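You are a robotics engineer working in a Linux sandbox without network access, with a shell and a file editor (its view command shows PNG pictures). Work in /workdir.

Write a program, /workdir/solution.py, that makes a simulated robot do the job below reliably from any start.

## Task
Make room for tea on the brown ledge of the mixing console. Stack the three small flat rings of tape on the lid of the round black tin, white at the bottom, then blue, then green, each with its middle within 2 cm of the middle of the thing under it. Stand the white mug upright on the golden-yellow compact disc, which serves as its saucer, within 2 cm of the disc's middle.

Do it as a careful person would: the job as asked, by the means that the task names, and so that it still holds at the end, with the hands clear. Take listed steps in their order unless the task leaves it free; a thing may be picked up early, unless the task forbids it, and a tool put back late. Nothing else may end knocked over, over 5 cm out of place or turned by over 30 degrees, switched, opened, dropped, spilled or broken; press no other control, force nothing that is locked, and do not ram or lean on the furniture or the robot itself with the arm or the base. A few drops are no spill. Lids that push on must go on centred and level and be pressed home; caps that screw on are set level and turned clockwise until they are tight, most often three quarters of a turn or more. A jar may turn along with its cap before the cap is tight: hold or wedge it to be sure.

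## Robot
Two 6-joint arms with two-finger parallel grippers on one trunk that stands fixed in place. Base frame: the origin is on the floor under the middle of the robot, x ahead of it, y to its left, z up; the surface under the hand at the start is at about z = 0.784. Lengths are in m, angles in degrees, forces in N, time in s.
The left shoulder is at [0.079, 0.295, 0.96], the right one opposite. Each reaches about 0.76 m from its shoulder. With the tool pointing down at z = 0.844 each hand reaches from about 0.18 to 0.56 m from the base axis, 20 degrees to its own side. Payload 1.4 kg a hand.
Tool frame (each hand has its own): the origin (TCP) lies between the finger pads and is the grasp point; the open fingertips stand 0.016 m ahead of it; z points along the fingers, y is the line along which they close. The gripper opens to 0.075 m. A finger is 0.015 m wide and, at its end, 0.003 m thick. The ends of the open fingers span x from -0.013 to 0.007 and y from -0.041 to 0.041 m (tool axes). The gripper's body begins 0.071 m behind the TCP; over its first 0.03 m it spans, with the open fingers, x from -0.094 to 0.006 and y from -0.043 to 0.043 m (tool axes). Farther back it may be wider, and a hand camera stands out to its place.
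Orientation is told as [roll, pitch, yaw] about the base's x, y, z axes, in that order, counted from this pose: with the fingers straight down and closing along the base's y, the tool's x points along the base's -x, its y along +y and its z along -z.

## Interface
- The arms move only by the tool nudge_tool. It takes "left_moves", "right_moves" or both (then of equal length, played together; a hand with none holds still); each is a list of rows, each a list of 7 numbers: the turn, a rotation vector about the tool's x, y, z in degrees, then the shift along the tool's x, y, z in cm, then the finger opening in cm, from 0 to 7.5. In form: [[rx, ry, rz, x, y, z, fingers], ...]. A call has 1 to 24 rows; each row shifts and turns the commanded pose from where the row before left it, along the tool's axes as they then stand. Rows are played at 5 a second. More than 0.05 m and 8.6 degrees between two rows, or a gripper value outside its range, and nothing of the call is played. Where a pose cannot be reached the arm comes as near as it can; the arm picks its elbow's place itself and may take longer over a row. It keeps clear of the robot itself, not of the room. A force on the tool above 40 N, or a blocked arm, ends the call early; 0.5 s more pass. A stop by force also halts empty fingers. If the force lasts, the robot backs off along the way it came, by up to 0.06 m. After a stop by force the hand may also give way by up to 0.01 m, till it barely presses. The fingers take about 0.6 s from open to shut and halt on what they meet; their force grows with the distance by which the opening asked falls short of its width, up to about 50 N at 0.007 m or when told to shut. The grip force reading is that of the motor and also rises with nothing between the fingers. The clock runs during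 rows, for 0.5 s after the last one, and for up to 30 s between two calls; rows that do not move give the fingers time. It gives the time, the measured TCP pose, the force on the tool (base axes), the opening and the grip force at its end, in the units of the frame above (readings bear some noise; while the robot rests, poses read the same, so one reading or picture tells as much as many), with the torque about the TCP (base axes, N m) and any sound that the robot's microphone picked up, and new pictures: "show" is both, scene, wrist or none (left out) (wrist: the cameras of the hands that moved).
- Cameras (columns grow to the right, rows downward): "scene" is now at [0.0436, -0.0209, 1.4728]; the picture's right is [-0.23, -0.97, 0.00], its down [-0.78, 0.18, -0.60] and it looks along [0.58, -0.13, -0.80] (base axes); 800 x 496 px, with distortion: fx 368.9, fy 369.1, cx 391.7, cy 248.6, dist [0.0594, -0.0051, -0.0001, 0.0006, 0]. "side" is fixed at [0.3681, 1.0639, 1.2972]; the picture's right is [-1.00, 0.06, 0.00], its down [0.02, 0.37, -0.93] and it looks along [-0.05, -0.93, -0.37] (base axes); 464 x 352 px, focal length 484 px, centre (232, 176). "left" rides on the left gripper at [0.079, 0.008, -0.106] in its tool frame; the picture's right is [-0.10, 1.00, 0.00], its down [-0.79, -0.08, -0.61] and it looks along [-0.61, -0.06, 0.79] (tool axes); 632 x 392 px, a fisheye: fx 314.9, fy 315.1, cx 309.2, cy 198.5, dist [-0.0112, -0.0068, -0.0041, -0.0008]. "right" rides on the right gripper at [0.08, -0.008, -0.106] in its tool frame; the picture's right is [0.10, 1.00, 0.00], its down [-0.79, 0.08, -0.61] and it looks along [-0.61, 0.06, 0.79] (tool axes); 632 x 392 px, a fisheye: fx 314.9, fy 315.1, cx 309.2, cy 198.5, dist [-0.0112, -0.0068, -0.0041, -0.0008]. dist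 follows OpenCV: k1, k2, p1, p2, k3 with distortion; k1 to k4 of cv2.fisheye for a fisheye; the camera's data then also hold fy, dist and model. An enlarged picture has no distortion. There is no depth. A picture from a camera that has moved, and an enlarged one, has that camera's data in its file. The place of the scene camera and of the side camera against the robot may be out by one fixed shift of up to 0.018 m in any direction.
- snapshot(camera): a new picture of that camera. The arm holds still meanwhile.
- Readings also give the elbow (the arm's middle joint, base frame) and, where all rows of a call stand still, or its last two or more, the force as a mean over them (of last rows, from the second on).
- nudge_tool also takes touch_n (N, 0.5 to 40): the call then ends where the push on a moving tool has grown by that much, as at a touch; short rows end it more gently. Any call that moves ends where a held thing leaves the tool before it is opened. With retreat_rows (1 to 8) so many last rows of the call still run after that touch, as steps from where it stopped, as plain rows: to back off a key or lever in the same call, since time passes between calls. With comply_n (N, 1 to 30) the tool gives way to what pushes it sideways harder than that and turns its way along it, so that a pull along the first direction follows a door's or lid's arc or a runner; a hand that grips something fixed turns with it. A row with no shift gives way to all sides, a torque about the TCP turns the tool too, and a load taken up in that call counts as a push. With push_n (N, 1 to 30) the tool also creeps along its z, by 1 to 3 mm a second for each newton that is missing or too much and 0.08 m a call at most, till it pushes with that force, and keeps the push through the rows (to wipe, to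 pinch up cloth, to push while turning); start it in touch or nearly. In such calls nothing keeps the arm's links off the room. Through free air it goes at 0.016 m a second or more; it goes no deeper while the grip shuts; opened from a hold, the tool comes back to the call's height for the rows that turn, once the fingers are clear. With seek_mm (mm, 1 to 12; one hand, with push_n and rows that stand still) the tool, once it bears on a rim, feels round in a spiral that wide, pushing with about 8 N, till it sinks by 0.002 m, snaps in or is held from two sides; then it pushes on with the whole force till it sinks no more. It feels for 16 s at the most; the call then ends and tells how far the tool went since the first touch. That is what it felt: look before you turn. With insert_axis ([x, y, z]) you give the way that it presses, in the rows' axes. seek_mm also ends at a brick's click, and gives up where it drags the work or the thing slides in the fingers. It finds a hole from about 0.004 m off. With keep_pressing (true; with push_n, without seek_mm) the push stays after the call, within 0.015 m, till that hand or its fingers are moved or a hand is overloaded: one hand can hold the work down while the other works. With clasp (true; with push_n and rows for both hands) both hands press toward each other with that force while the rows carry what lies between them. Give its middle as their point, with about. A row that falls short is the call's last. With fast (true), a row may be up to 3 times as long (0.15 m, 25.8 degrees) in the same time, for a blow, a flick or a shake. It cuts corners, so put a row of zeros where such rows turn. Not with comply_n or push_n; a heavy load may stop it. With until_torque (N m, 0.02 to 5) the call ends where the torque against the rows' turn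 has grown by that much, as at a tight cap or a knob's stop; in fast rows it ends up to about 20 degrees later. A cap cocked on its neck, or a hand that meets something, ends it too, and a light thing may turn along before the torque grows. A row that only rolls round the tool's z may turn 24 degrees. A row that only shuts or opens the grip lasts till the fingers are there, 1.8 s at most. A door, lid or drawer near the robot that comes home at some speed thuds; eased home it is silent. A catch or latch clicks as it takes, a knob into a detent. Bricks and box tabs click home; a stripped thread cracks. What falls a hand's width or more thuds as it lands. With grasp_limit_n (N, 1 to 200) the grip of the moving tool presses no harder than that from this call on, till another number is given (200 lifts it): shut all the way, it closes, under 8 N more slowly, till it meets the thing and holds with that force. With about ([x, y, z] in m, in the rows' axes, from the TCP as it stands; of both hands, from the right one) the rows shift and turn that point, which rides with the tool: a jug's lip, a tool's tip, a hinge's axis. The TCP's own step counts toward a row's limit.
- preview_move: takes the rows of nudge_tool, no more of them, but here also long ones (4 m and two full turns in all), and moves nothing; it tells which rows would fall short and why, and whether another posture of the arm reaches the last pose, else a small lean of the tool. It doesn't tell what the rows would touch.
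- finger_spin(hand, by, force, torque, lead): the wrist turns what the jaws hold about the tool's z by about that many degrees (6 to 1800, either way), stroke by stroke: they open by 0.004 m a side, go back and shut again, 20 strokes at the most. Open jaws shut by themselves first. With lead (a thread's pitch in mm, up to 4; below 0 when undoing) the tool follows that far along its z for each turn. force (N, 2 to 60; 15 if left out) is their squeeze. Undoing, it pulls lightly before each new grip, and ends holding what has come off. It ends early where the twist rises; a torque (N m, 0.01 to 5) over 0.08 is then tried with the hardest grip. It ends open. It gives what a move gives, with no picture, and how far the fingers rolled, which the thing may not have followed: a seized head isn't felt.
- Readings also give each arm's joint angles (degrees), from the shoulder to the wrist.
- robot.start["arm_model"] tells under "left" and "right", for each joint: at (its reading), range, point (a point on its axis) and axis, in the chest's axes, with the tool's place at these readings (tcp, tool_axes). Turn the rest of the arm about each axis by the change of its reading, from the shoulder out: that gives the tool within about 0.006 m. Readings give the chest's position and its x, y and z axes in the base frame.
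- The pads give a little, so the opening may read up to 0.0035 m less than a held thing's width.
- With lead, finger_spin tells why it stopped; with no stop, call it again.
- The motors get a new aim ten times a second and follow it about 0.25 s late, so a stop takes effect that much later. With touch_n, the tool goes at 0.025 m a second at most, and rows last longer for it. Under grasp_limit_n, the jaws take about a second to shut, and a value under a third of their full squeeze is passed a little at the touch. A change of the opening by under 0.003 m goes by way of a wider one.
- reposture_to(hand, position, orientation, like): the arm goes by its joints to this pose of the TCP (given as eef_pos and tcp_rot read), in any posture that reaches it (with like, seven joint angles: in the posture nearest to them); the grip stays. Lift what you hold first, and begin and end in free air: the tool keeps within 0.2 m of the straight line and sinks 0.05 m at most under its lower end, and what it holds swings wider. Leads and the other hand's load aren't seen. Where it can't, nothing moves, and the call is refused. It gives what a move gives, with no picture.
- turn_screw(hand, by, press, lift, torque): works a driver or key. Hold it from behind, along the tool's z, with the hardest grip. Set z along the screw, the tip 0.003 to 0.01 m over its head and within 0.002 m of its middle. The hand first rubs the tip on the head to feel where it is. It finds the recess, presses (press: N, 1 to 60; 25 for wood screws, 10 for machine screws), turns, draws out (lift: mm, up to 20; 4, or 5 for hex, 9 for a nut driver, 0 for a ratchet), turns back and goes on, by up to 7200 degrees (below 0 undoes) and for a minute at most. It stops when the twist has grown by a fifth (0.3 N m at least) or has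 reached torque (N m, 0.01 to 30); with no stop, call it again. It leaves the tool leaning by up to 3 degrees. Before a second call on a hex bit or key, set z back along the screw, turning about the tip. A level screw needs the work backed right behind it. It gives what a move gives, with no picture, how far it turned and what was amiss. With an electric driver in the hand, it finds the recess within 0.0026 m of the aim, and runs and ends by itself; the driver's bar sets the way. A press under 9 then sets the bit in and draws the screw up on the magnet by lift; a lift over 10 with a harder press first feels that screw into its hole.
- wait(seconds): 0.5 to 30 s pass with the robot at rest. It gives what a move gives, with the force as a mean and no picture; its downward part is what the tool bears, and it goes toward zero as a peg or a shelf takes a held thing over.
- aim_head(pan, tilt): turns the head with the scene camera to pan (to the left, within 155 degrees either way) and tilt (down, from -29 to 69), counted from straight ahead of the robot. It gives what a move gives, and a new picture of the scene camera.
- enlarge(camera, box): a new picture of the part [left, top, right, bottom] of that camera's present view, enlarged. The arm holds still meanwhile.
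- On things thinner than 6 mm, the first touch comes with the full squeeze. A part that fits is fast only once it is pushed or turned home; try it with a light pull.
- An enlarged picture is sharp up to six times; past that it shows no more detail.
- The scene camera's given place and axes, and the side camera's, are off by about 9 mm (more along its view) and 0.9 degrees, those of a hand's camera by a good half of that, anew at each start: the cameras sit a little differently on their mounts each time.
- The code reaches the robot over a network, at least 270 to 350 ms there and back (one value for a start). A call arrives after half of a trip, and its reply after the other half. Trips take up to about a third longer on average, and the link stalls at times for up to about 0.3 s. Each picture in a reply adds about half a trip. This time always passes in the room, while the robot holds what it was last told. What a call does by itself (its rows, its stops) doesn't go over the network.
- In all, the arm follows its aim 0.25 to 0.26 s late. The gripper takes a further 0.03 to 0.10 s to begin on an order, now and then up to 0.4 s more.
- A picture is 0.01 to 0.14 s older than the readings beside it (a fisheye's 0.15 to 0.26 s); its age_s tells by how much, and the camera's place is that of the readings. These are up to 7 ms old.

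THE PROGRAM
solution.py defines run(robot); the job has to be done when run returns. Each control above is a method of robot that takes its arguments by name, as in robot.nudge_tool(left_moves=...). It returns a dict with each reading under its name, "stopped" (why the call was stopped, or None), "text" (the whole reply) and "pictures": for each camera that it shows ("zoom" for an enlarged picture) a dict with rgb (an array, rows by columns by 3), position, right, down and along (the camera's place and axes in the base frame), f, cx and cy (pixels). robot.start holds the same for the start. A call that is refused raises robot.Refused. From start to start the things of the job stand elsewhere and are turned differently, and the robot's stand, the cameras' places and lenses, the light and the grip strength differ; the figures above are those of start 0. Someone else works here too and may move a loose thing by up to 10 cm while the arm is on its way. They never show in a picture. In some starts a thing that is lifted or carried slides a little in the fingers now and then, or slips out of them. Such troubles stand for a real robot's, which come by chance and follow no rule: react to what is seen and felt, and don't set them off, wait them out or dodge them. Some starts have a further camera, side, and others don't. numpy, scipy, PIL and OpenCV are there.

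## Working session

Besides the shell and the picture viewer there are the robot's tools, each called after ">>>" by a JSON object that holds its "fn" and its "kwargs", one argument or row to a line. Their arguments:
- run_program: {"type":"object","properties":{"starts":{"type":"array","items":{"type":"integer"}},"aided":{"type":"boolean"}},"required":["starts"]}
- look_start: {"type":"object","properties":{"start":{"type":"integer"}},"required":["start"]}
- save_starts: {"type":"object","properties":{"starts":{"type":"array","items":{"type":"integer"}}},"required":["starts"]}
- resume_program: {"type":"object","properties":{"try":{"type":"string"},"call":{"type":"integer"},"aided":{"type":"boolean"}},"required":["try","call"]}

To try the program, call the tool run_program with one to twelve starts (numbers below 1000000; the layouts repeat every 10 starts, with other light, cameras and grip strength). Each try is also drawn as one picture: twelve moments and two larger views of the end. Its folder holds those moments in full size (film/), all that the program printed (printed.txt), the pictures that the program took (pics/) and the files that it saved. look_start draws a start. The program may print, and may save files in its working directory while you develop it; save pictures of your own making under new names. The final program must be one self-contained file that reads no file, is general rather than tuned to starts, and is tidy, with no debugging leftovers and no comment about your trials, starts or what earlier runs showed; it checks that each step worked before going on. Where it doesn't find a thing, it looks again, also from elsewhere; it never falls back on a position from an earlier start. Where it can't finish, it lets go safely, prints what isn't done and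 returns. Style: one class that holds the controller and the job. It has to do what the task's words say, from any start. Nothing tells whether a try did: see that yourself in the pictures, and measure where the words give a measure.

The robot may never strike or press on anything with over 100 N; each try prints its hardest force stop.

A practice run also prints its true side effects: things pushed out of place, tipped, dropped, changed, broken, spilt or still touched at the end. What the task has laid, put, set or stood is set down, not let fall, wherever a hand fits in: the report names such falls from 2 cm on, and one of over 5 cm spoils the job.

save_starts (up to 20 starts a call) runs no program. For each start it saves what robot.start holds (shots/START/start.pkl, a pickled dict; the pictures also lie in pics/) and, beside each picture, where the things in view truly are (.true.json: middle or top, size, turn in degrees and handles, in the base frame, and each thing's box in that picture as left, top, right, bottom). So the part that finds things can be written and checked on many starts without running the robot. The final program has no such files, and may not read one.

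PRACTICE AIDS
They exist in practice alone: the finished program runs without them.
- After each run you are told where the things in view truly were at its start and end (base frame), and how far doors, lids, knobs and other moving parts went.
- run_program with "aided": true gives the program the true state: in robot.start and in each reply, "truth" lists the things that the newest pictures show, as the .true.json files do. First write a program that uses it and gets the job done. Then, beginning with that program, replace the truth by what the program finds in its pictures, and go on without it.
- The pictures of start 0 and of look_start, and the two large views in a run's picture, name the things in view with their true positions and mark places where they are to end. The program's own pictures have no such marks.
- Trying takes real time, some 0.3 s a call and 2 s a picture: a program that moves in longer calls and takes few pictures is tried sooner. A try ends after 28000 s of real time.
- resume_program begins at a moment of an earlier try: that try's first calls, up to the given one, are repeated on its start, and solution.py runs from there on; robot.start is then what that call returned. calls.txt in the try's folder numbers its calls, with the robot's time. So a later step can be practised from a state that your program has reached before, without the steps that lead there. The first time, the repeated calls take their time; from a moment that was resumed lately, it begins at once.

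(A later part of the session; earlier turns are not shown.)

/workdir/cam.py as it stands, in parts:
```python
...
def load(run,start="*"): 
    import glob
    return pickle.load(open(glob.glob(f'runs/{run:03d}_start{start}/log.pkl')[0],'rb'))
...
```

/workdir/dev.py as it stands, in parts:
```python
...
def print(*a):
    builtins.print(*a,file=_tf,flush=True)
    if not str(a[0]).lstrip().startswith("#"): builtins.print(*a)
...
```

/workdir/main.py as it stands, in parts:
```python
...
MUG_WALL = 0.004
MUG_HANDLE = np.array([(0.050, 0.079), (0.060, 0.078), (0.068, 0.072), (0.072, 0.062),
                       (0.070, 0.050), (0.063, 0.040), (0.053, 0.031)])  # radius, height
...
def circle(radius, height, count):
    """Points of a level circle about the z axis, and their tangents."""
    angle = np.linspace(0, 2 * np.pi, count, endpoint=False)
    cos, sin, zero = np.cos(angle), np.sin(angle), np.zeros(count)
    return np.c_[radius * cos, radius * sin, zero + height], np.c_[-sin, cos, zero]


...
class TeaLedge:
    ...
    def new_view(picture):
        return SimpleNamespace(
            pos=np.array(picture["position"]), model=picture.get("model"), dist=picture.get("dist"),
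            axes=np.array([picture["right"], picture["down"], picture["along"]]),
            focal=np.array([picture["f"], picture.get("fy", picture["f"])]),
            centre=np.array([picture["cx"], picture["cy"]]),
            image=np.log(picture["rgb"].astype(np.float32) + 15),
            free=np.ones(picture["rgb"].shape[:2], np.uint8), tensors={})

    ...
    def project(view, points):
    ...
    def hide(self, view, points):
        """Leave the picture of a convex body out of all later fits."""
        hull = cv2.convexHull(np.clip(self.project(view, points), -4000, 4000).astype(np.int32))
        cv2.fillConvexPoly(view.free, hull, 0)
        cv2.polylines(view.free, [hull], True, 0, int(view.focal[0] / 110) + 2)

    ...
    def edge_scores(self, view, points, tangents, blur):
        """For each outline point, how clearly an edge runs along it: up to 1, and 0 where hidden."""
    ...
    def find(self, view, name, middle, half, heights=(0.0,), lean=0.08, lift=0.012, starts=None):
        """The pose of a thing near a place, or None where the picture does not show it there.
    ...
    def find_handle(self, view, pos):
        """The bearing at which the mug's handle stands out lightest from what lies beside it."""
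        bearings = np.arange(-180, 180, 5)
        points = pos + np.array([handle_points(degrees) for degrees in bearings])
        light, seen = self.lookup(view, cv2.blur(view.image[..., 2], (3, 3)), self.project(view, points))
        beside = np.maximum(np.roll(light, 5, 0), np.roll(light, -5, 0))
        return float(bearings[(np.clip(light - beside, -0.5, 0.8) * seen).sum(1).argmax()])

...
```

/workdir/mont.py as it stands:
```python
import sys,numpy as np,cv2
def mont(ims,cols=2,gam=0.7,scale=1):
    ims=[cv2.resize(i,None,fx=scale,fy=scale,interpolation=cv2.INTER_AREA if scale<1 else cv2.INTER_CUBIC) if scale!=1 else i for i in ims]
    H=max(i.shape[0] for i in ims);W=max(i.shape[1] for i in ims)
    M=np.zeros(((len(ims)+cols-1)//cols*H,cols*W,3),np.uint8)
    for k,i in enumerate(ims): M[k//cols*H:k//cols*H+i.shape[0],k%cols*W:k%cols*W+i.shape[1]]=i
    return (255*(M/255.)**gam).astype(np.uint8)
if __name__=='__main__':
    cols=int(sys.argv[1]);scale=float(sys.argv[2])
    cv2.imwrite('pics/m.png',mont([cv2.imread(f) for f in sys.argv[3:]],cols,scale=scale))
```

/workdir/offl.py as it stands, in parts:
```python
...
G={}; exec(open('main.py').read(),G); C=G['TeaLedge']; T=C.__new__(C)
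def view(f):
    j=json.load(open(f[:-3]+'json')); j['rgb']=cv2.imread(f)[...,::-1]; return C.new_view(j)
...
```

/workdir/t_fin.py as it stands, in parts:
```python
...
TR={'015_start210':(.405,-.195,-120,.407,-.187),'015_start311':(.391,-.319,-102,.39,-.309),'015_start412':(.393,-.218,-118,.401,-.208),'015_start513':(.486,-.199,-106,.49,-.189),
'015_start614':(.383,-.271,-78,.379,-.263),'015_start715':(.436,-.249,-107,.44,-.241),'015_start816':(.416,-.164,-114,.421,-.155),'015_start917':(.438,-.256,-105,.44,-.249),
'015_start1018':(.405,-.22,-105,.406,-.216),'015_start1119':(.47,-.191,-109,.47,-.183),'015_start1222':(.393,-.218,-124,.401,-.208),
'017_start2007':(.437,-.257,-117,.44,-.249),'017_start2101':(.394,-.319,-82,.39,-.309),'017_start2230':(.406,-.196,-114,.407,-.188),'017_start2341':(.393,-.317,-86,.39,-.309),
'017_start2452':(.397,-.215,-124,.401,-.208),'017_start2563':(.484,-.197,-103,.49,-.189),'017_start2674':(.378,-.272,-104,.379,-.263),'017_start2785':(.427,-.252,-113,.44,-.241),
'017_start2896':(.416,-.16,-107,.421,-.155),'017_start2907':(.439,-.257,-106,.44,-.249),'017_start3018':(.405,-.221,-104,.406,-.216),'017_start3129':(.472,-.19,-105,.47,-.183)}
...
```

```bash
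cd /workdir && sed -n 780,1100p solution.py
```

```text
    @staticmethod
    def missed_yaws(hand, place):
        return [yaw for where, yaw in hand.misses if flat_distance(where, place) < 0.015]

    def stance(self, hand, name, foot, tilt, side, obstacles, picking):
        """The cost of holding a thing at a place with a given tilt, and the best yaw for it."""
        cloud = np.vstack(self.hand_parts((OPEN if picking else RELEASE)[kind_of(name)])) - TIP
        natural = bearing(foot - SHOULDER[hand.side])
        best = (np.inf, natural)
        for yaw in natural + np.arange(-60, 61, 10):
            rot = orientation(0, -tilt, yaw)
            tip = foot + self.grip_offset(name, yaw, tilt, side)
            above, outlook = tip + 0.04 * UP, self.outlook(name, foot, yaw)
            tips = (tip, above, (above + outlook) / 2, outlook)
            margin = min(self.reach_margin(hand, place + hand.shift, rot) for place in tips)
            if margin < 0.008:
                continue
            gaps = self.gaps(np.vstack([place + cloud @ rot.T for place in tips]), obstacles)
            cost = ((np.maximum(0.02 - gaps, 0) / 0.007) ** 2).sum() + 100 * (gaps.min() < -0.002)
            cost += (max(0.035 - margin, 0) / 0.015) ** 2 + ((yaw - natural) / 30) ** 2
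            sight_line = np.linspace(foot + RING_H * UP, tip + rot @ (CAMERA - TIP), 13)[3:]
            cost += min(max(0.012 - self.gaps(sight_line, obstacles).min(), 0) / 0.006, 4) ** 2
            cost += sum(6 * np.exp(-((yaw - tried) / 20) ** 2) for tried in self.missed_yaws(hand, foot)[1:])
            if name == "mug" and picking:
                cost += 100 * (heading(self.handle) @ heading(yaw + 90 * side) > 0.3)
            best = min(best, (cost, yaw))
        return best

    def plan(self, name, base, hands=None):
        """The hand, tilt, side and yaw for taking a thing to its base, or None where no hand can."""
        goal = self.seat(name, base, self.places[base])
        on_tin = ["tin", *self.stack] if name in self.stack else []
        here, there = self.obstacles([name, *on_tin]), self.obstacles([name, *self.under(base)])
        options = []
        for hand in hands or self.hands.values():
            for tilt in (20, 25, 30, 35, 40):
                for side in (1, -1) if name == "mug" else (0,):
                    cost, yaw = self.stance(hand, name, self.places[name], tilt, side, here, True)
                    cost += self.stance(hand, name, goal, tilt, side, there, False)[0]
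                    cost += ((tilt - 24) / 7) ** 2
                    options.append(SimpleNamespace(cost=cost, hand=hand, tilt=tilt, side=side, yaw=yaw))
        best = min(options, key=lambda option: option.cost)
        return best if best.cost < 100 else None

    def free_spot(self, name, near):
        """The place on the ledge nearest to a point where a thing has room round it."""
        grid = np.stack(np.meshgrid(np.arange(-0.05, 0.051, 0.02), np.arange(-0.22, 0.221, 0.02), [0.0]), -1)
        spots = self.ledge.pos + grid.reshape(-1, 3) @ self.ledge.rot.T
        room = np.min([np.hypot(*(spots - pos)[:, :2].T) - RADIUS[other] - RADIUS[name]
                       for other, pos in self.places.items() if other not in (name, "spot")], 0)
        return spots[(np.hypot(*(spots - near)[:, :2].T) + 10 * np.maximum(0.035 - room, 0)).argmin()]

    def route(self, hand, tip, rot):
        """Waypoints to above a pose: the lowest and then shortest way that hand and load clear."""
        start, start_rot = self.pose(hand)
        load = hand.load
        bulk = np.vstack([body(load.name) - sink * UP for sink in (0, SINK[kind_of(load.name)])])
        cloud = np.vstack([np.vstack(self.hand_parts(self.readings[f"{hand.side}_opening"])) - TIP,
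                           load.foot + bulk @ start_rot])
        swing = turn_of(rot @ start_rot.T)
        obstacles = self.obstacles([load.name])
        options = []
        for detour in (0.0, 0.05, 0.10):
            corners = np.array([start, (start + tip) / 2 - [detour, 0, 0], tip]) * [1, 1, 0]
            way = polyline(corners, (8, 8))[0] - hand.shift
            sweep = np.vstack([point + cloud @ (turn(swing * share) @ start_rot).T
                               for point, share in zip(way, np.linspace(0, 1, len(way)))])
            for lift in np.arange(0, 0.101, 0.01):
                height = (tip[2] + lift) * UP
                cost = lift + 0.2 * detour + 30 * max(0.008 - self.gaps(sweep + height, obstacles).min(), 0)
                poses = [(corners[1] + height, turn(swing / 2) @ start_rot), (corners[2] + height, rot)]
                options.append((cost, poses if detour else poses[1:]))
        return min(options, key=lambda option: option[0])[1]

    # ----------------------------------------------------------------- the job

    def under(self, base):
        """The things that carry what is set on a base."""
        return [base, *self.stack] if base == "tin" else [base]

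    def seat(self, name, base, pos):
        """Where a thing's foot belongs on its base: the tin, the disc or a free spot."""
        rings = [ring for ring in self.under(base)[1:] if ring != name]
        return pos + (HEIGHT.get(base, 0.0) + len(rings) * RING_H) * UP

    def locate(self, hand, name, near, half):
        pos = self.sight(hand, name, near, half)
        if pos is None:
            raise RuntimeError(f"the {label(name)} is no longer where it was")
        return pos

    def approach(self, name, base, grip):
        """Look at a thing from above, tie the survey to the hand's readings, and plan anew with that."""
        hand, place = grip.hand, self.places[name]
        if hand.side == "right":
            self.move(hand, *self.gate(hand, place))
        self.move(hand, self.outlook(name, place + hand.shift, grip.yaw),
                  orientation(0, -grip.tilt, grip.yaw))
        before = hand.shift
        hand.shift = self.locate(hand, name, place + before, 0.07) - place
        if not self.missed_yaws(hand, place) and not self.as_surveyed(hand, name):
            hand.shift = before
            raise RuntimeError(f"things round the {label(name)} may have been moved")
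        for other in self.hands.values():
            if other.mount is None:
                other.shift = hand.shift
        better = self.plan(name, base, [hand])
        if better is None:
            raise RuntimeError(f"the {label(name)} is beyond the {hand.side} hand")
        if abs(better.yaw - grip.yaw) > 15 or flat_distance(before, hand.shift) > 0.02:
            self.move(hand, self.outlook(name, place + hand.shift, better.yaw),
                      orientation(0, -better.tilt, better.yaw))
        return better

    def pick(self, name, grip):
        """Take a ring across its rim or the mug by its wall, once the fingers are seen to be round it."""
        hand, kind = grip.hand, kind_of(name)
        rot = orientation(0, -grip.tilt, grip.yaw)
        offset = self.grip_offset(name, grip.yaw, grip.tilt, grip.side)
        hover = (PINCH_DEPTH + 0.02 if name == "mug" else 0.03) * UP
        foot = self.places[name] + hand.shift
        hand.opening, touch = OPEN[kind], name in RINGS
        for _ in range(3):
            self.move(hand, foot + offset + hover, rot, step=0.02)
            foot = self.locate(hand, name, foot, 0.016)
            self.lower(hand, foot + offset, rot, touch)
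            foot = self.locate(hand, name, foot, 0.016)
            miss = self.pose(hand)[0] - foot - offset
            if (np.abs([heading(grip.yaw), heading(grip.yaw + 90), UP] @ miss) < GRIP_PLAY[kind]).all():
                break
            if touch and miss[2] < -GRIP_PLAY[kind][2]:  # it lies on something: take it clear of that
                touch, offset = False, offset + 0.002 * UP
        else:
            raise RuntimeError(f"the fingers do not get round the {label(name)}")
        hand.shift = foot - self.places[name]
        self.set_fingers(hand, 0.0, grasp_limit_n=GRIP_N[kind])
        tip, rot = self.pose(hand)
        hand.load = SimpleNamespace(name=name, foot=rot.T @ (foot - tip), axis=rot[2],
                                    handle=rot.T @ heading(self.handle), origin=self.places[name])
        try:
            self.check_hold(hand)
        except RuntimeError:
            self.set_fingers(hand, OPEN[kind])
            raise
        self.stack = [ring for ring in self.stack if ring != name]

    def lift(self, hand):
        """Raise the load clear of what it stood on, and see how it now hangs in the fingers."""
        name = hand.load.name
        self.rise(hand, self.pose(hand)[0][2] + HOVER[kind_of(name)])
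        self.sight_load(hand, self.hand_view(hand, name))

    def setting_pose(self, hand, base, pos, rot):
        """The fingertips' pose near a given turn that stands the load upright on its base."""
        load = hand.load
        swing = uprighting(rot @ load.axis)
        rot = turn(swing * min(1.0, np.radians(15) / (np.linalg.norm(swing) + 1e-9))) @ rot
        foot = self.seat(load.name, base, pos)
        if base == "disc":
            foot = foot - MUG_OFFSET * heading(bearing(rot @ load.handle))
        return foot - rot @ load.foot, rot

    def carry(self, base, grip):
        """Bring the load over its base as last seen. Gives the hand's turn there."""
        hand, name = grip.hand, grip.hand.load.name
        cost, yaw = self.stance(hand, name, self.seat(name, base, self.places[base]), grip.tilt, grip.side,
                                self.obstacles([name, *self.under(base)]), False)
        if cost >= 100:
            raise RuntimeError(f"the {hand.side} hand cannot set the {label(name)} on the {base}")
        rot = orientation(0, -grip.tilt, yaw)
        tip, upright = self.setting_pose(hand, base, self.places[base] + hand.shift, rot)
        poses = self.route(hand, tip + HOVER[kind_of(name)] * UP, upright)
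        self.rise(hand, poses[0][0][2])
        for pose in poses:
            self.move(hand, *pose, step=0.016)
        return rot

    def find_again(self, hand, base):
        """Look round for a base that has been moved, from the hand and then from the head."""
        pos = self.sight(hand, base, self.places[base] + hand.shift, 0.12)
        if pos is not None:
            self.places[base] = np.r_[(pos - hand.shift)[:2], LEDGE_Z]
            return
        view = self.head_view(*self.head.aim)
        fit = self.find(view, base, self.places[base], 0.12, lean=0.03)
        if fit is None:
            raise RuntimeError(f"the {base} is no longer where it was")
        self.places[base] = self.at_height(view, fit.pos, LEDGE_Z)

    def bear_on(self, hand, base, rot):
        """Lower the load on a base under the hand. Tells whether it was seen to stand there."""
        pos = self.sight(hand, base, self.places[base] + hand.shift, 0.032)
        for _ in range(3):
            if pos is not None:
                tip, upright = self.setting_pose(hand, base, pos, rot)
                self.move(hand, tip + HOVER[kind_of(hand.load.name)] * UP, upright, step=0.01)
                pos = self.sight(hand, base, pos, 0.016)
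            if pos is not None:
                self.lower(hand, *self.setting_pose(hand, base, pos, rot), touch=True)
                pos = self.sight(hand, base, pos, 0.016)
            if pos is None:
                return False
            miss = self.pose(hand)[0] - self.setting_pose(hand, base, pos, self.pose(hand)[1])[0]
            if np.hypot(*miss[:2]) < 0.006 and miss[2] < 0.005:
                return True
        raise RuntimeError(f"the {label(hand.load.name)} does not come to rest on the {base}")

    def release(self, hand):
        name, hand.load = hand.load.name, None
        self.set_fingers(hand, RELEASE[kind_of(name)])

    def place(self, base, grip):
        """Carry the load to its base, following one that was moved, and let go when it stands."""
        hand, name = grip.hand, grip.hand.load.name
        for _ in range(3):
            rot = self.carry(base, grip)
            if base == "spot":
                spot = self.places[base] + hand.shift
                self.lower(hand, *self.setting_pose(hand, base, spot, rot), touch=True)
            elif not self.bear_on(hand, base, rot):
                self.find_again(hand, base)
                continue
            self.release(hand)
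            if base == "tin":
                self.stack.append(name)
            return
        raise RuntimeError(f"the {base} is not to be made out from the hand")

    def choose(self, name, base):
        """The thing, base and grip for a step; where no hand can do it, for one that prepares it."""
        grip = None if base == "spot" else self.plan(name, base)
        if grip:
            return name, base, grip
        halfway = (self.places[name] + self.places.get(base, self.places[name])) / 2
        for thing, near in ((name, halfway), ("mug", self.places["disc"])):
            self.places["spot"] = self.free_spot(thing, near)
            grip = self.plan(thing, "spot")
            if grip and flat_distance(self.places[thing], self.places["spot"]) > 0.02:
                return thing, "spot", grip
        raise RuntimeError(f"no hand can take the {label(name)} to the {base}")

    def transfer(self, name, base, grip):
        """One step of the job. Where it fails, the hand is left empty."""
        hand = grip.hand
        try:
            grip = self.approach(name, base, grip)
            self.pick(name, grip)
            self.lift(hand)
            self.place(base, grip)
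        except (RuntimeError, self.robot.Refused):
            hand.misses.append((self.places[base if hand.load else name], bearing(-self.pose(hand)[1][:, 0])))
            self.put_aside(grip)
            raise

    def put_aside(self, grip):
        """Set down what the hand still holds, on the free ledge near where it was taken."""
        hand = grip.hand
        try:
            if hand.load:
                self.places["spot"] = self.free_spot(hand.load.name, hand.load.origin)
                self.place("spot", grip)
        finally:
            if hand.load:
                tip, rot = self.pose(hand)
                floor = LEDGE_Z + hand.shift[2] - (rot @ hand.load.foot)[2]
                self.move(hand, np.r_[tip[:2], floor], rot, step=0.002, touch_n=10)
                self.release(hand)

    def next_step(self):
        """The thing to move next and its base, or None once the survey shows the job done."""
        for level, name in enumerate(self.stack):
            offset = flat_distance(self.places[name], self.places["tin"]) if name in self.places else 0.0
            if name != RINGS[level] or offset > RING_PLAY:
                top = self.stack[-1]
                return top, "tin" if top == RINGS[level] == name else "spot"
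        if len(self.stack) < len(RINGS):
            return RINGS[len(self.stack)], "tin"
        middle = self.places["mug"] + MUG_OFFSET * heading(self.handle)
        return ("mug", "disc") if flat_distance(middle, self.places["disc"]) > MUG_PLAY else None

    def run(self):
        """Survey and take the next step, over and over, till a survey shows the job done."""
        undone, idle = "the things were not all found", 0
        for attempts_left in range(ATTEMPTS, -1, -1):
            idle += 1
            try:
                self.survey()
                step = self.next_step()
                if step is None:
                    print("Done: the rings are stacked on the tin and the mug stands on the disc.")
                    return
                undone = "the mug does not stand on the disc"
                if step[0] in RINGS:
                    undone = f"the stack of rings is unfinished at the {label(step[0])}, and {undone}"
                if attempts_left:
                    choice, idle = self.choose(*step), 0
                    self.transfer(*choice)
            except (RuntimeError, self.robot.Refused) as trouble:
                print(f"Trouble: {trouble}.")
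            if idle == IDLE_ATTEMPTS:
                break
        print(f"Not done: {undone}.")


def run(robot):
    TeaLedge(robot).run()
```

```bash
cd /workdir && cat t_fin.py; echo ------; cat t_h.py; echo ------; cat offl.py; echo -----; cat ed.py; ls; ls runs; ls runs/017 | head -20; ls runs/017/2007 | head; ls shots | head -30
```

```text
from offl import *
from types import SimpleNamespace as NS
H=G['heading']
TR={'015_start210':(.405,-.195,-120,.407,-.187),'015_start311':(.391,-.319,-102,.39,-.309),'015_start412':(.393,-.218,-118,.401,-.208),'015_start513':(.486,-.199,-106,.49,-.189),
'015_start614':(.383,-.271,-78,.379,-.263),'015_start715':(.436,-.249,-107,.44,-.241),'015_start816':(.416,-.164,-114,.421,-.155),'015_start917':(.438,-.256,-105,.44,-.249),
'015_start1018':(.405,-.22,-105,.406,-.216),'015_start1119':(.47,-.191,-109,.47,-.183),'015_start1222':(.393,-.218,-124,.401,-.208),
'017_start2007':(.437,-.257,-117,.44,-.249),'017_start2101':(.394,-.319,-82,.39,-.309),'017_start2230':(.406,-.196,-114,.407,-.188),'017_start2341':(.393,-.317,-86,.39,-.309),
'017_start2452':(.397,-.215,-124,.401,-.208),'017_start2563':(.484,-.197,-103,.49,-.189),'017_start2674':(.378,-.272,-104,.379,-.263),'017_start2785':(.427,-.252,-113,.44,-.241),
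'017_start2896':(.416,-.16,-107,.421,-.155),'017_start2907':(.439,-.257,-106,.44,-.249),'017_start3018':(.405,-.221,-104,.406,-.216),'017_start3129':(.472,-.19,-105,.47,-.183)}
for k,(mx,my,h,dx,dy) in TR.items():
    v=view(sorted(glob.glob(f'runs/{k}/pics/*_zoom.png'))[-1]); T.stack=list(G['RINGS'])
    T.ledge=NS(pos=np.array([dx+.02,dy+.2,.786])); f={}
    T.scan(v,f)
    ax=(f['mug']-f['disc'])[:2]*1e3; bb=ax+16.5*H(T.handle)[:2]; bal=ax+9*H(T.handle)[:2]
    tb=np.array([mx-dx,my-dy])*1e3; ta=tb-16.5*H(h)[:2]
    n=np.linalg.norm
    print(k[4:].ljust(10),'handle %4.0f/%4.0f'%(T.handle,h),'survey axis %4.1f box %4.1f bal %4.1f | true axis %4.1f box %4.1f | err'%(n(ax),n(bb),n(bal),n(ta),n(tb)),ax-ta,bb-tb)
------
from offl import *
from mont import mont
from types import SimpleNamespace as NS
ims=[]
for k,(dx,dy) in {'015_start816':(.421,-.155),'017_start3018':(.406,-.216),'017_start2101':(.39,-.309)}.items():
    f=sorted(glob.glob(f'runs/{k}/pics/*_zoom.png'))[-1]; v=view(f)
    m=T.find(v,'mug',np.array([dx,dy,.786]),0.05,lean=0.03); h=T.find_handle(v,m.pos)
    im=cv2.resize(cv2.imread(f),None,fx=3,fy=3,interpolation=cv2.INTER_CUBIC)
    for P,c in ((G['handle_points'](h),(0,0,255)),(G['handle_points'](-105),(0,255,0)),(G['body']('mug'),(255,0,0))):
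        for u in T.project(v,m.pos+P): cv2.circle(im,(int(u[0]*3+1),int(u[1]*3+1)),2,c,-1)
    u=(T.project(v,m.pos+[0,0,.05])*3).astype(int); ims.append(im[u[1]-250:u[1]+250,u[0]-280:u[0]+280]); print(k,h,m.pos*1e3,m.quality)
cv2.imwrite('pics/m.png',mont(ims,3,gam=0.8))
------
"""offline fits on saved pictures"""
import json,glob,sys,cv2,numpy as np
np.set_printoptions(precision=1,suppress=True,linewidth=200)
G={}; exec(open('main.py').read(),G); C=G['TeaLedge']; T=C.__new__(C)
def view(f):
    j=json.load(open(f[:-3]+'json')); j['rgb']=cv2.imread(f)[...,::-1]; return C.new_view(j)
if __name__=='__main__':
    for n in (129,132,137,140):
        v=view(f'runs/017_start2341/pics/{n}_zoom.png')
        t=T.find(v,'tin',np.array([.424,-.079,.786]),0.05,(-0.012,0,0.012)); m=T.find(v,'mug',np.array([.433,-.182,.786+(0.035 if n==140 else 0)]),0.05,(-0.012,0,0.012))
        print(n,'cam',v.pos*1e3,'tin',t and t.pos*1e3,'mug',m and m.pos*1e3,m and t and (t.pos-m.pos)*1e3)
    for n,z in ((142,.04),(148,0),(155,0)):
        v=view(f'runs/017_start2785/pics/{n}_zoom.png')
        m=T.find(v,'mug',np.array([.44,-.235,.786+z]),0.04,(-0.012,0,0.012))
        if n==155: print('handle',T.find_handle(v,m.pos))
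        T.hide(v,m.pos+G['body']('mug')@m.rot.T)
        d=T.find(v,'disc',np.array([.44,-.241,m.pos[2]-z]),0.04)
        print(n,'cam',v.pos*1e3,'mug',m.pos*1e3,'disc',d and d.pos*1e3,d and (m.pos-d.pos)*1e3)
-----
s=open('main.py').read()
def rep(a,b,n=1):
    global s
    assert s.count(a)>=1,a
    s=s.replace(a,b,n)
def between(a,b,new):
    global s
    i=s.index(a); j=s.index(b,i)
    s=s[:i]+new+s[j:]
def save(): open('main.py','w').write(s)
cal1.py
cal2.py
cal3.py
cal4.py
cam.py
dbg.py
dev.py
e1.py
e2.py
e3.py
ed.py
explib.py
faults.py
fit0.py
kin.py
lag.py
main.py
main_v1.py
main_v2.py
main_v3.py
main_v4.py
main_v5.py
main_v6.py
mont.py
offl.py
ov.py
pic.py
pick.py
pics
replay.py
runs
shots
showlog.py
solution.py
stacked.py
start0
stats.py
t_feat.py
t_fin.py
t_h.py
t_lag.py
t_plan.py
t_scan.py
tr.py
002_start0
003_start10
004_start0
005_start0
005_start1
006_start1
006_start2
006_start3
006_start4
006_start5
006_start6
006_start7
006_start8
006_start9
007_start10
007_start11
007_start14
007_start15
007_start16
007_start17
007_start18
007_start19
007_start2
007_start3
008_start0
008_start1
008_start12
008_start4
008_start5
008_start6
009_start0
009_start3
009_start5
009_start7
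009_start8
009_start9
010_start9
011_start7
012_start5
013_start5
014_start100
014_start101
014_start102
014_start103
014_start104
014_start105
014_start106
014_start107
014_start108
014_start109
015_start1018
015_start1119
015_start1222
015_start1327
015_start210
015_start311
015_start412
015_start513
015_start614
015_start715
015_start816
015_start917
016_start1327
017_start2007
017_start2101
017_start2230
017_start2341
017_start2452
017_start2563
017_start2674
017_start2785
017_start2896
017_start2907
017_start3018
017_start3129
0
1
10
11
12
13
14
15
16
17
18
19
2
3
4
5
6
7
8
9ls: cannot access 'runs/017': No such file or directory
ls: cannot access 'runs/017/2007': No such file or directory
```

```bash
cd /workdir && python t_fin.py; ls shots/3 shots/3/pics; cat shots/3/pics/*scene*.true.json | head -80; cat t_scan.py; ls runs/017_start2101 runs/017_start2101/pics | head -70
```

```text
start210   handle -120/-120 survey axis 11.4 box  7.9 bal  5.1 | true axis  8.9 box  8.2 | err [3.2 0.2] [3.2 0.2]
start311   handle -100/-102 survey axis  9.1 box 11.6 bal  6.6 | true axis  7.6 box 10.0 | err [ 2.8 -0.7] [ 3.4 -0.8]
start412   handle -120/-118 survey axis  6.0 box 10.5 bal  3.0 | true axis  4.6 box 12.8 | err [3.7 0.4] [3.2 0.7]
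start513   handle -105/-106 survey axis  6.9 box 10.6 bal  4.0 | true axis  5.9 box 10.8 | err [ 3.9 -0.6] [ 4.2 -0.6]
start614   handle  -85/ -78 survey axis  7.4 box  9.9 bal  3.3 | true axis  8.2 box  8.9 | err [ 1.4 -1. ] [-0.6 -1.3]
start715   handle -115/-107 survey axis  8.6 box  8.0 bal  1.0 | true axis  7.8 box  8.9 | err [ 3.6 -0.4] [1.4 0.4]
start816   handle   95/-114 survey axis  7.5 box 22.4 bal 15.2 | true axis  6.3 box 10.3 | err [ 3.2 -0.4] [ 8.5 31.1]
start917   handle -110/-105 survey axis  9.6 box  7.2 bal  1.7 | true axis  9.2 box  7.3 | err [ 2.5 -0.6] [ 1.2 -0.2]
start1018  handle -105/-105 survey axis 12.4 box  5.7 bal  4.5 | true axis 12.4 box  4.1 | err [ 3.1 -1.3] [ 3.1 -1.3]
start1119  handle -115/-109 survey axis 11.2 box  7.4 bal  4.4 | true axis  9.3 box  8.0 | err [2.8 0.1] [1.2 0.7]
start1222  handle -125/-124 survey axis  7.6 box 10.0 bal  3.6 | true axis  3.9 box 12.8 | err [5.2 0.3] [5.  0.5]
start2007  handle -125/-117 survey axis  9.7 box  7.4 bal  2.3 | true axis  8.1 box  8.5 | err [ 2.8 -0.3] [0.8 0.9]
start2101  handle  -65/ -82 survey axis  7.2 box 12.5 bal  6.4 | true axis  6.6 box 10.8 | err [0.8 0.4] [5.4 1.8]
start2230  handle -115/-114 survey axis 11.7 box  8.6 bal  5.9 | true axis  9.1 box  8.1 | err [ 3.8 -0.3] [ 3.5 -0.2]
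start2341  handle  -90/ -86 survey axis  8.6 box  9.2 bal  3.6 | true axis  8.7 box  8.5 | err [ 1.6 -0.5] [ 0.4 -0.6]
start2452  handle -125/-124 survey axis 10.5 box  7.8 bal  4.0 | true axis  8.5 box  8.1 | err [ 3.6 -1. ] [ 3.4 -0.8]
start2563  handle -100/-103 survey axis  7.4 box  9.1 bal  1.6 | true axis  8.4 box 10.0 | err [ 3.4 -0.8] [ 4.3 -1. ]
start2674  handle -105/-104 survey axis  8.1 box  9.8 bal  3.8 | true axis  7.6 box  9.1 | err [ 2.2 -0.8] [ 2.  -0.8]
start2785  handle -110/-113 survey axis  5.5 box 15.0 bal  8.3 | true axis  7.8 box 17.0 | err [ 2.7 -0.3] [ 3.5 -0.6]
start2896  handle -110/-107 survey axis 12.1 box  4.5 bal  3.1 | true axis 10.8 box  7.1 | err [3.8 0.7] [3. 1.]
start2907  handle -115/-106 survey axis 10.4 box  7.8 bal  3.8 | true axis  8.6 box  8.1 | err [ 3.9 -0.7] [1.5 0.2]
start3018  handle -160/-104 survey axis 12.1 box 12.5 bal  9.2 | true axis 11.4 box  5.1 | err [1.4 0.3] [-10.1  10.7]
start3129  handle -110/-105 survey axis 12.5 box  7.1 bal  5.6 | true axis 10.9 box  7.3 | err [2.4 0.1] [1.  0.5]
shots/3:
pics
start.pkl

shots/3/pics:
000_left.json
000_left.png
000_left.true.json
000_right.json
000_right.png
000_right.true.json
000_scene.json
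000_scene.png
000_scene.true.json
000_side.json
000_side.png
000_side.true.json
{"time_s": 0.0, "things": [{"name": "splicing tape", "centre": [0.542, 0.182, 0.789], "size": [0.051, 0.052, 0.007], "yaw": 55.0, "tilt": 0, "foot_top_z": [0.786, 0.793], "box": [215, 202, 243, 225]}, {"name": "drum damper tin", "centre": [0.547, 0.048, 0.801], "size": [0.094, 0.094, 0.03], "yaw": 86.0, "tilt": 0, "foot_top_z": [0.786, 0.817], "box": [269, 173, 317, 218]}, {"name": "splicing tape", "centre": [0.447, 0.124, 0.789], "size": [0.051, 0.052, 0.007], "yaw": 5.0, "tilt": 0, "foot_top_z": [0.786, 0.793], "box": [248, 234, 276, 259]}, {"name": "splicing tape", "centre": [0.42, -0.077, 0.789], "size": [0.051, 0.052, 0.007], "yaw": 115.0, "tilt": 0, "foot_top_z": [0.786, 0.793], "box": [352, 225, 378, 249]}, {"name": "mug", "centre": [0.562, -0.087, 0.834], "size": [0.116, 0.078, 0.095], "yaw": -90.0, "tilt": 1, "foot_top_z": [0.785, 0.882], "handles": [[0.562, -0.14, 0.841]], "box": [323, 139, 379, 198]}, {"name": "blank disc", "centre": [0.49, -0.189, 0.787], "size": [0.119, 0.119, 0.001], "yaw": -90.0, "tilt": 0, "foot_top_z": [0.786, 0.787], "box": [385, 185, 435, 224]}, {"name": "number pad key", "centre": [0.436, 0.512, 0.791], "handles": [[0.436, 0.512, 0.795]], "moves": "slides", "axis": [0.0, 0.0, -1.0], "now": -0.0, "shut_open": [0.0, 0.002], "box": [28, 291, 42, 302]}, {"name": "number pad key", "centre": [0.436, 0.53, 0.791], "handles": [[0.436, 0.53, 0.795]], "moves": "slides", "axis": [0.0, 0.0, -1.0], "now": -0.0, "shut_open": [0.0, 0.002], "box": [16, 294, 29, 305]}, {"name": "shift button", "centre": [0.41, 0.334, 0.789], "handles": [[0.41, 0.334, 0.791]], "moves": "slides", "axis": [0.0, 0.0, -1.0], "now": -0.0, "shut_open": [0.0, 0.002], "box": [141, 284, 150, 291]},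 {"name": "number pad key", "centre": [0.436, 0.549, 0.791], "handles": [[0.436, 0.549, 0.795]], "moves": "slides", "axis": [0.0, 0.0, -1.0], "now": -0.0, "shut_open": [0.0, 0.002], "box": [3, 297, 17, 307]}, {"name": "number pad key", "centre": [0.455, 0.512, 0.791], "handles": [[0.455, 0.512, 0.795]], "moves": "slides", "axis": [0.0, 0.0, -1.0], "now": -0.0, "shut_open": [0.0, 0.002], "box": [31, 283, 44, 292]}, {"name": "number pad key", "centre": [0.455, 0.53, 0.791], "handles": [[0.455, 0.53, 0.795]], "moves": "slides", "axis": [0.0, 0.0, -1.0], "now": -0.0, "shut_open": [0.0, 0.002], "box": [18, 284, 32, 295]}, {"name": "number pad key", "centre": [0.436, 0.568, 0.791], "handles": [[0.436, 0.568, 0.795]], "moves": "slides", "axis": [0.0, 0.0, -1.0], "now": -0.0, "shut_open": [0.0, 0.002], "box": [-10, 299, 4, 310]}, {"name": "number pad key", "centre": [0.455, 0.549, 0.791], "handles": [[0.455, 0.549, 0.795]], "moves": "slides", "axis": [0.0, 0.0, -1.0], "now": -0.0, "shut_open": [0.0, 0.002], "box": [5, 287, 19, 298]}, {"name": "number pad key", "centre": [0.474, 0.512, 0.791], "handles": [[0.474, 0.512, 0.795]], "moves": "slides", "axis": [0.0, 0.0, -1.0], "now": -0.0, "shut_open": [0.0, 0.002], "box": [33, 273, 46, 283]}, {"name": "east key", "centre": [0.436, 0.594, 0.791], "handles": [[0.436, 0.594, 0.795]], "moves": "slides", "axis": [0.0, 0.0, -1.0], "now": -0.0, "shut_open": [0.0, 0.002], "box": [-18, 303, -13, 312]}]}import main,pickle,time,sys,numpy as np,cv2
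from cam import load
np.set_printoptions(precision=3,suppress=True,linewidth=200)
class R: pass
L=load(4);r=R();r.start=L[0][2];T=main.TeaLedge(r)
T.ledge=T.find_ledge(T.new_view([o for k,a,o in L if k=='aim_head'][0]['pictures']['scene']))
st={5:[],29:['white'],37:['white'],62:['white','blue'],76:['white','blue']}
for i,(k,a,o) in enumerate(L):
    if k=='enlarge' and a['camera']=='scene':
        T.stack=st[i];f={};t=time.time();T.scan(T.new_view(o['pictures']['zoom']),f);print(i,f,T.handle,time.time()-t)
        T.places=f;print(T.next_step(),T.plan(*T.next_step()).cost,T.free_spot('white',f['tin']))
runs/017_start2101:
calls.txt
film
film.png
pics
printed.txt
solution.py

runs/017_start2101/pics:
000_left.json
000_left.png
000_right.json
000_right.png
000_scene.json
000_scene.png
000_side.json
000_side.png
005_scene.json
005_scene.png
006_zoom.json
006_zoom.png
009_zoom.json
009_zoom.png
010_left.json
010_left.png
014_zoom.json
014_zoom.png
017_zoom.json
017_zoom.png
019_zoom.json
019_zoom.png
026_zoom.json
026_zoom.png
030_zoom.json
030_zoom.png
034_zoom.json
034_zoom.png
036_zoom.json
036_zoom.png
041_zoom.json
041_zoom.png
049_zoom.json
049_zoom.png
052_zoom.json
052_zoom.png
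053_left.json
053_left.png
057_zoom.json
057_zoom.png
060_zoom.json
060_zoom.png
062_zoom.json
062_zoom.png
068_zoom.json
068_zoom.png
072_zoom.json
072_zoom.png
076_zoom.json
076_zoom.png
078_zoom.json
078_zoom.png
084_zoom.json
084_zoom.png
091_zoom.json
091_zoom.png
095_zoom.json
095_zoom.png
096_right.json
096_right.png
098_zoom.json
```

```bash
cd /workdir && cat > h_data.py <<'EOF'
"""dataset of head-survey pictures with the mug's fit and true handle bearing"""
from offl import *
import pickle,re
from types import SimpleNamespace as NS
from multiprocessing import Pool
src=open('t_fin.py').read(); exec(src[src.index('TR='):src.index('for k,')])
def truth(n):
    th=json.load(open(f'shots/{n%10}/pics/000_scene.true.json'))['things']
    m=[t for t in th if t['name']=='mug'][0]; return m
def job(a):
    f,near,h,tag=a
    v=view(f); m=T.find(v,'mug',np.array([*near,.786]),0.13,lean=0.03)
    return None if m is None else dict(f=f,pos=m.pos,rot=m.rot,q=m.quality,h=h,tag=tag)
if __name__=='__main__':
    jobs=[]
    for d in sorted(glob.glob('runs/01[457]_start*')):
        n=int(d.split('start')[1]); m=truth(n)
        zs=[f for f in sorted(glob.glob(d+'/pics/*_zoom.png')) if json.load(open(f[:-3]+'json'))['position'][2]>1.3]
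        h=G['bearing'](np.array(m['handles'][0])-m['centre'])
        for f in (zs[0],zs[2]): jobs.append((f,m['centre'][:2],h,'start'))
        k=d.split('/')[1]
        if k in TR: jobs.append((zs[-1],TR[k][:2],TR[k][2],'end'))
        elif n!=1327:
            t=[t for t in json.load(open(f'shots/{n%10}/pics/000_scene.true.json'))['things'] if 'disc' in t['name']][0]
            jobs.append((zs[-1],t['centre'][:2],-105,'end?'))
    D=[d for d in Pool(8).map(job,jobs) if d]
    pickle.dump(D,open('h_data.pkl','wb')); print(len(jobs),len(D))
    print([ (n,round(G['bearing'](np.array(truth(n)['handles'][0])-truth(n)['centre']))) for n in range(10)])
EOF
nproc; time python h_data.py
```

```text
2
101 101
[(0, -90), (1, -90), (2, -91), (3, -90), (4, -90), (5, -90), (6, -90), (7, -90), (8, -90), (9, -90)]
real	0m32.232s
user	0m48.582s
sys	0m3.423s
```

```bash
cd /workdir && cat > h_view.py <<'EOF'
from offl import *
from mont import mont
import pickle
D=pickle.load(open('h_data.pkl','rb'))
ims=[]
sel=[d for d in D if any(s in d['f'] for s in sys.argv[1:])and d['tag']!='x']
for d in sel:
    v=view(d['f']); im=cv2.resize(cv2.imread(d['f']),None,fx=3,fy=3,interpolation=cv2.INTER_CUBIC)
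    for P,c in ((G['handle_points'](d['h']),(0,0,255)),(G['body']('mug')@d['rot'].T,(255,0,0))):
        for u in T.project(v,d['pos']+P): cv2.circle(im,(int(u[0]*3+1),int(u[1]*3+1)),2,c,-1)
    u=(T.project(v,d['pos']+[0,0,.05])*3).astype(int)
    im=cv2.copyMakeBorder(im,200,200,200,200,0); ims.append(im[u[1]+20:u[1]+380,u[0]+20:u[0]+420])
cv2.imwrite('pics/m.png',mont(ims,3,gam=0.8))
EOF
python h_view.py start816 start3018 start2101
```

```text
(no output)
```

View /workdir/pics/m.png

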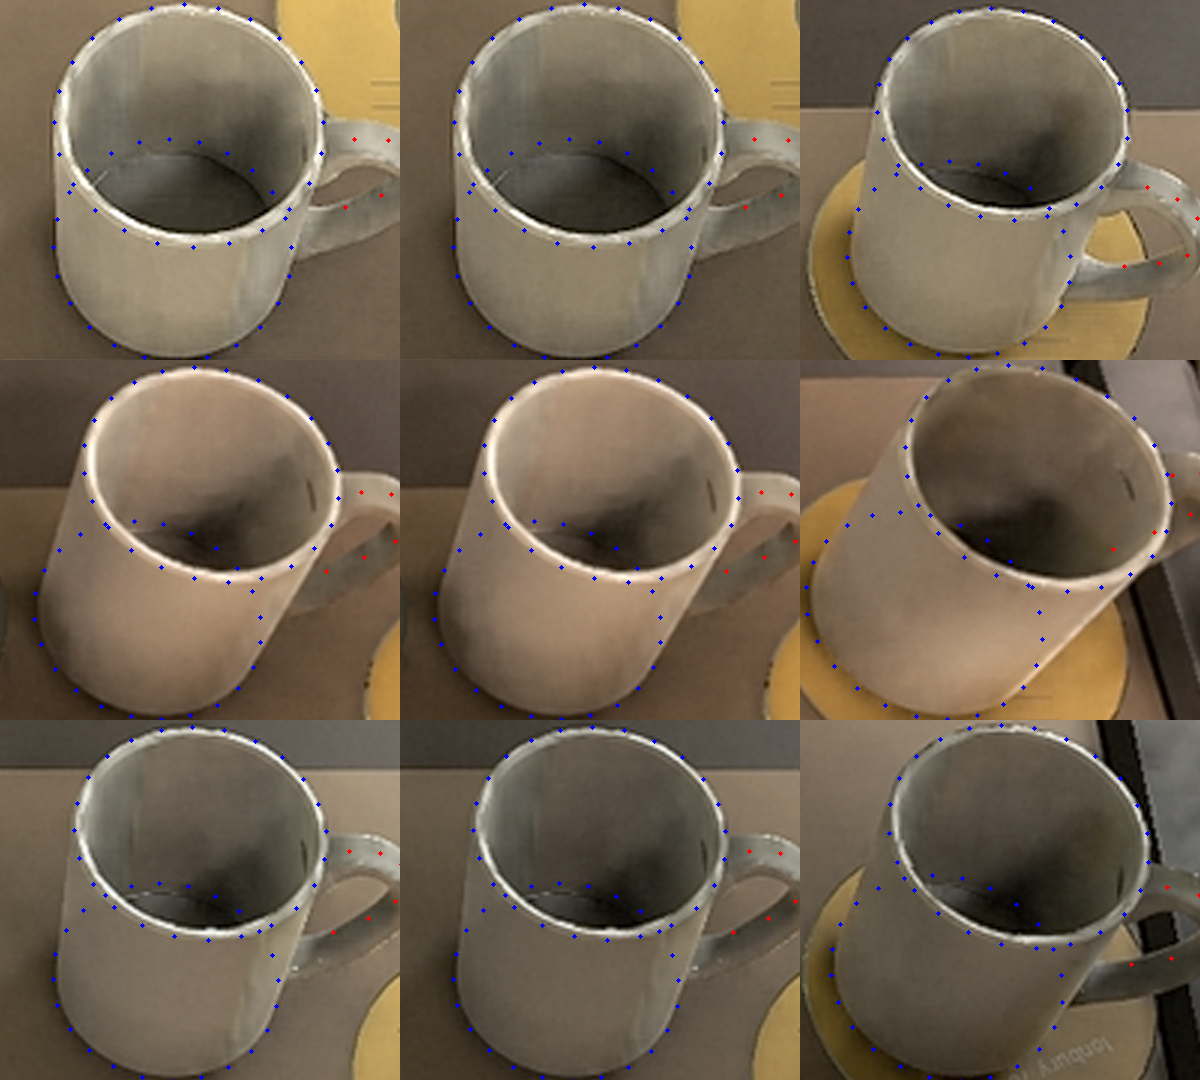

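```bash
cd /workdir && cat > h_score.py <<'EOF'
from offl import *
import pickle,itertools
from scipy.optimize import minimize
UP=G['UP']; H=G['heading']
D=pickle.load(open('h_data.pkl','rb'))
for d in D:
    d['v']=view(d['f']); T.hide(d['v'],d['pos']+G['body']('mug')@d['rot'].T)
B=np.arange(-180,180,5)
def old(d): return T.find_handle(d['v'],d['pos'])
def scores(d,C,w,blur,bearings=B,mode='sum'):
    v=d['v']
    pts,tan=G['polyline'](np.c_[C[:,0],0*C[:,0],C[:,1]],[3]*(len(C)-1))
    R=np.array([G['turn'](np.radians(b)*UP).T for b in bearings])
    P=d['pos']+pts@R; Tn=tan@R
    m=np.cross(Tn,P-v.pos); m/=np.linalg.norm(m,axis=-1,keepdims=True)
    a,b=(T.edge_scores(v,P+s*w*m,Tn,blur) for s in (1,-1))
    return (a+b).mean(1)/2 if mode=='sum' else np.minimum(a,b).mean(1)
def report(name,fn):
    err=[];mar=[]
    for d in D:
        s=fn(d); e=(B-d['h']+180)%360-180
        err.append(e[s.argmax()]); mar.append(s[np.abs(e)<=25].max()-s[np.abs(e)>35].max())
    err=np.array(err);mar=np.array(mar)
    print(name,'wrong',(np.abs(err)>25).sum(),'rms %.1f'%np.sqrt(np.mean(np.minimum(np.abs(err),25)**2.)),'margins',np.round(np.sort(mar)[:5],2).tolist(),'med %.2f'%np.median(mar))
if __name__=='__main__':
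    e=np.array([(old(d)-d['h']+180)%360-180 for d in D]); print('old wrong',[(d['f'],x) for d,x in zip(D,e) if abs(x)>25])
    C=G['MUG_HANDLE']
    for w,blur,mode in itertools.product((0.004,0.005,0.006),(0.001,0.0018),('sum','min')):
        report(f'{w} {blur} {mode}',lambda d:scores(d,C,w,blur,mode=mode))
    S=[d for d in D if d['tag']!='end?']
    def cost(x): return -np.mean([scores(d,x[:-1].reshape(-1,2)*1e-3,x[-1]*1e-3,0.0012,np.array([d['h']-4,d['h'],d['h']+4])).max() for d in S[::2]])
    r=minimize(cost,np.r_[C.ravel()*1e3,5],method='Powell',options=dict(maxfev=700,xtol=0.1,ftol=1e-3),bounds=[(x-5,x+5) for x in C.ravel()*1e3]+[(3,8)])
    print(r.fun,cost(np.r_[C.ravel()*1e3,5]),r.x)
EOF
time python h_score.py
```

```text
old wrong [('runs/014_start109/pics/156_zoom.png', np.float64(-65.0)), ('runs/017_start3018/pics/169_zoom.png', np.float64(-56.0))]
0.004 0.001 sum wrong 2 rms 6.0 margins [-0.09, -0.06, 0.06, 0.06, 0.07] med 0.26
0.004 0.001 min wrong 11 rms 9.6 margins [-0.06, -0.05, -0.05, -0.04, -0.03] med 0.16
0.004 0.0018 sum wrong 2 rms 6.2 margins [-0.07, -0.01, 0.06, 0.07, 0.07] med 0.29
0.004 0.0018 min wrong 5 rms 7.7 margins [-0.1, -0.03, -0.02, -0.01, -0.0] med 0.20
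0.005 0.001 sum wrong 2 rms 5.3 margins [-0.05, -0.02, 0.03, 0.05, 0.07] med 0.26
0.005 0.001 min wrong 7 rms 7.7 margins [-0.14, -0.1, -0.09, -0.05, -0.04] med 0.15
0.005 0.0018 sum wrong 2 rms 5.6 margins [-0.04, -0.03, 0.08, 0.09, 0.1] med 0.30
0.005 0.0018 min wrong 3 rms 6.4 margins [-0.08, -0.06, -0.02, 0.02, 0.02] med 0.23
0.006 0.001 sum wrong 0 rms 4.3 margins [0.02, 0.06, 0.07, 0.09, 0.09] med 0.20
0.006 0.001 min wrong 6 rms 7.3 margins [-0.08, -0.03, -0.03, -0.03, -0.01] med 0.13
0.006 0.0018 sum wrong 1 rms 4.9 margins [-0.02, 0.08, 0.09, 0.13, 0.13] med 0.28
0.006 0.0018 min wrong 5 rms 7.2 margins [-0.09, -0.02, -0.02, -0.01, -0.01] med 0.21
-0.4878174141098606 -0.39221069474060755 [54.9 81.9 61.2 78.8 66.5 73.2 70.3 65.3 71.1 52.8 63.3 37.9 57.1 29.9  5.1]
real	0m33.949s
user	0m29.994s
sys	0m1.991s
```

```bash
cd /workdir && cat > h_score2.py <<'EOF'
from h_score import *
def sc2(d,C,a,b,blur,bearings=B,lw=0):
    v=d['v']
    pts,tan=G['polyline'](np.c_[C[:,0],0*C[:,0],C[:,1]],[3]*(len(C)-1))
    R=np.array([G['turn'](np.radians(x)*UP).T for x in bearings])
    P=d['pos']+pts@R; Tn=tan@R; S=(pts*0+[0,1,0])@R; N=np.cross(Tn,S)
    m=np.cross(Tn,P-v.pos); m/=np.linalg.norm(m,axis=-1,keepdims=True)
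    ms,mn=(m*S).sum(-1,keepdims=True),(m*N).sum(-1,keepdims=True)
    off=(a*a*ms*S+b*b*mn*N)/np.sqrt((a*ms)**2+(b*mn)**2)
    return sum(T.edge_scores(v,P+s*off,Tn,blur) for s in (1,-1)).mean(1)/2
if __name__=='__main__':
    C=np.array([(45,82),(55,82),(63,78),(69,70),(72,60),(70,49),(64,39),(55,30),(45,25)])*1e-3
    S=[d for d in D if d['tag']!='end?']
    def cost(x): return -np.mean([sc2(d,x[:-2].reshape(-1,2)*1e-3,x[-2]*1e-3,x[-1]*1e-3,0.0012,np.array([d['h']-4,d['h'],d['h']+4])).max() for d in S[::2]])+0.0003*(np.diff(x[:-2].reshape(-1,2),2,axis=0)**2).sum()/7
    x0=np.r_[C.ravel()*1e3,6.5,3.5]
    r=minimize(cost,x0,method='Powell',options=dict(maxfev=1500,xtol=0.1,ftol=1e-3),bounds=[(x-4,x+4) for x in x0[:-2]]+[(4,9),(2,6)])
    print(r.fun,cost(x0),r.x)
    C=r.x[:-2].reshape(-1,2)*1e-3
    for blur in (0.001,0.0014,0.0018):
        report(f'ell {blur}',lambda d:sc2(d,C,r.x[-2]*1e-3,r.x[-1]*1e-3,blur))
        for w in (0.005,0.0055,0.006): report(f'round {w} {blur}',lambda d:scores(d,C,w,blur))
EOF
time python h_score2.py
```

```text
-0.5099096430170015 -0.446229413876703 [48.9 82.9 56.8 82.2 63.5 77.9 68.8 70.9 72.4 62.7 68.2 47.  62.6 37.8 56.7 29.6 48.3 22.8  7.1  3.1]
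ell 0.001 wrong 1 rms 5.1 margins [-0.0, 0.02, 0.09, 0.16, 0.17] med 0.37
round 0.005 0.001 wrong 1 rms 5.3 margins [-0.02, 0.02, 0.03, 0.12, 0.15] med 0.31
round 0.0055 0.001 wrong 1 rms 5.3 margins [-0.06, 0.02, 0.06, 0.1, 0.1] med 0.33
round 0.006 0.001 wrong 1 rms 5.1 margins [-0.05, 0.03, 0.03, 0.06, 0.06] med 0.31
ell 0.0014 wrong 0 rms 4.5 margins [0.0, 0.04, 0.13, 0.18, 0.21] med 0.38
round 0.005 0.0014 wrong 2 rms 5.8 margins [-0.01, -0.01, 0.03, 0.17, 0.2] med 0.33
round 0.0055 0.0014 wrong 1 rms 5.2 margins [-0.05, 0.02, 0.08, 0.12, 0.15] med 0.36
round 0.006 0.0014 wrong 1 rms 5.2 margins [-0.07, 0.07, 0.07, 0.09, 0.1] med 0.35
ell 0.0018 wrong 0 rms 4.4 margins [0.01, 0.09, 0.15, 0.19, 0.22] med 0.39
round 0.005 0.0018 wrong 1 rms 5.3 margins [-0.01, 0.02, 0.1, 0.2, 0.22] med 0.36
round 0.0055 0.0018 wrong 1 rms 5.2 margins [-0.01, 0.05, 0.13, 0.18, 0.2] med 0.37
round 0.006 0.0018 wrong 1 rms 5.3 margins [-0.05, 0.09, 0.1, 0.15, 0.17] med 0.38
real	0m41.383s
user	0m36.466s
sys	0m2.869s
```

```bash
cd /workdir && cat > h_score3.py <<'EOF'
from h_score2 import *
from mont import mont
C=np.array([(48,83),(57,82),(64,78),(69,71),(72,62),(69,48),(63,38),(56,29),(48,23)])*1e-3
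res=[]
for d in D:
    s=sc2(d,C,.007,.003,.0018); e=(B-d['h']+180)%360-180
    res.append((s[np.abs(e)<=25].max()-s[np.abs(e)>35].max(),s[np.abs(e)<=25].max(),B[np.abs(e)>35][s[np.abs(e)>35].argmax()],B[np.abs(e)<=25][s[np.abs(e)<=25].argmax()],d))
res.sort(key=lambda r:r[0]); ims=[]
for m,s,wrong,right,d in res[:6]:
    print(d['f'],d['tag'],d['h'],round(m,2),round(s,2),wrong,right)
    v=d['v']; im=cv2.resize(cv2.imread(d['f']),None,fx=2,fy=2,interpolation=cv2.INTER_CUBIC)
    for b,c in ((right,(0,255,0)),(wrong,(0,0,255))):
        for u in T.project(v,d['pos']+np.outer(C[:,0],H(b))+np.outer(C[:,1],UP)): cv2.circle(im,(int(u[0]*2+1),int(u[1]*2+1)),2,c,-1)
    u=(T.project(v,d['pos']+[0,0,.05])*2).astype(int)
    im=cv2.copyMakeBorder(im,200,200,200,200,0); ims.append(im[u[1]+30:u[1]+370,u[0]+10:u[0]+410])
cv2.imwrite('pics/m.png',mont(ims,3,gam=0.8))
EOF
python h_score3.py
```

```text
runs/017_start2101/pics/160_zoom.png end -82 -0.0 0.16 -160 -85
runs/017_start2341/pics/160_zoom.png end -86 0.06 0.24 -155 -85
runs/015_start614/pics/152_zoom.png end -78 0.08 0.23 -165 -80
runs/017_start2101/pics/006_zoom.png start -90.0 0.22 0.35 95 -90
runs/017_start2101/pics/049_zoom.png start -90.0 0.22 0.34 90 -90
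runs/017_start2785/pics/006_zoom.png start -90.0 0.24 0.36 50 -90
```

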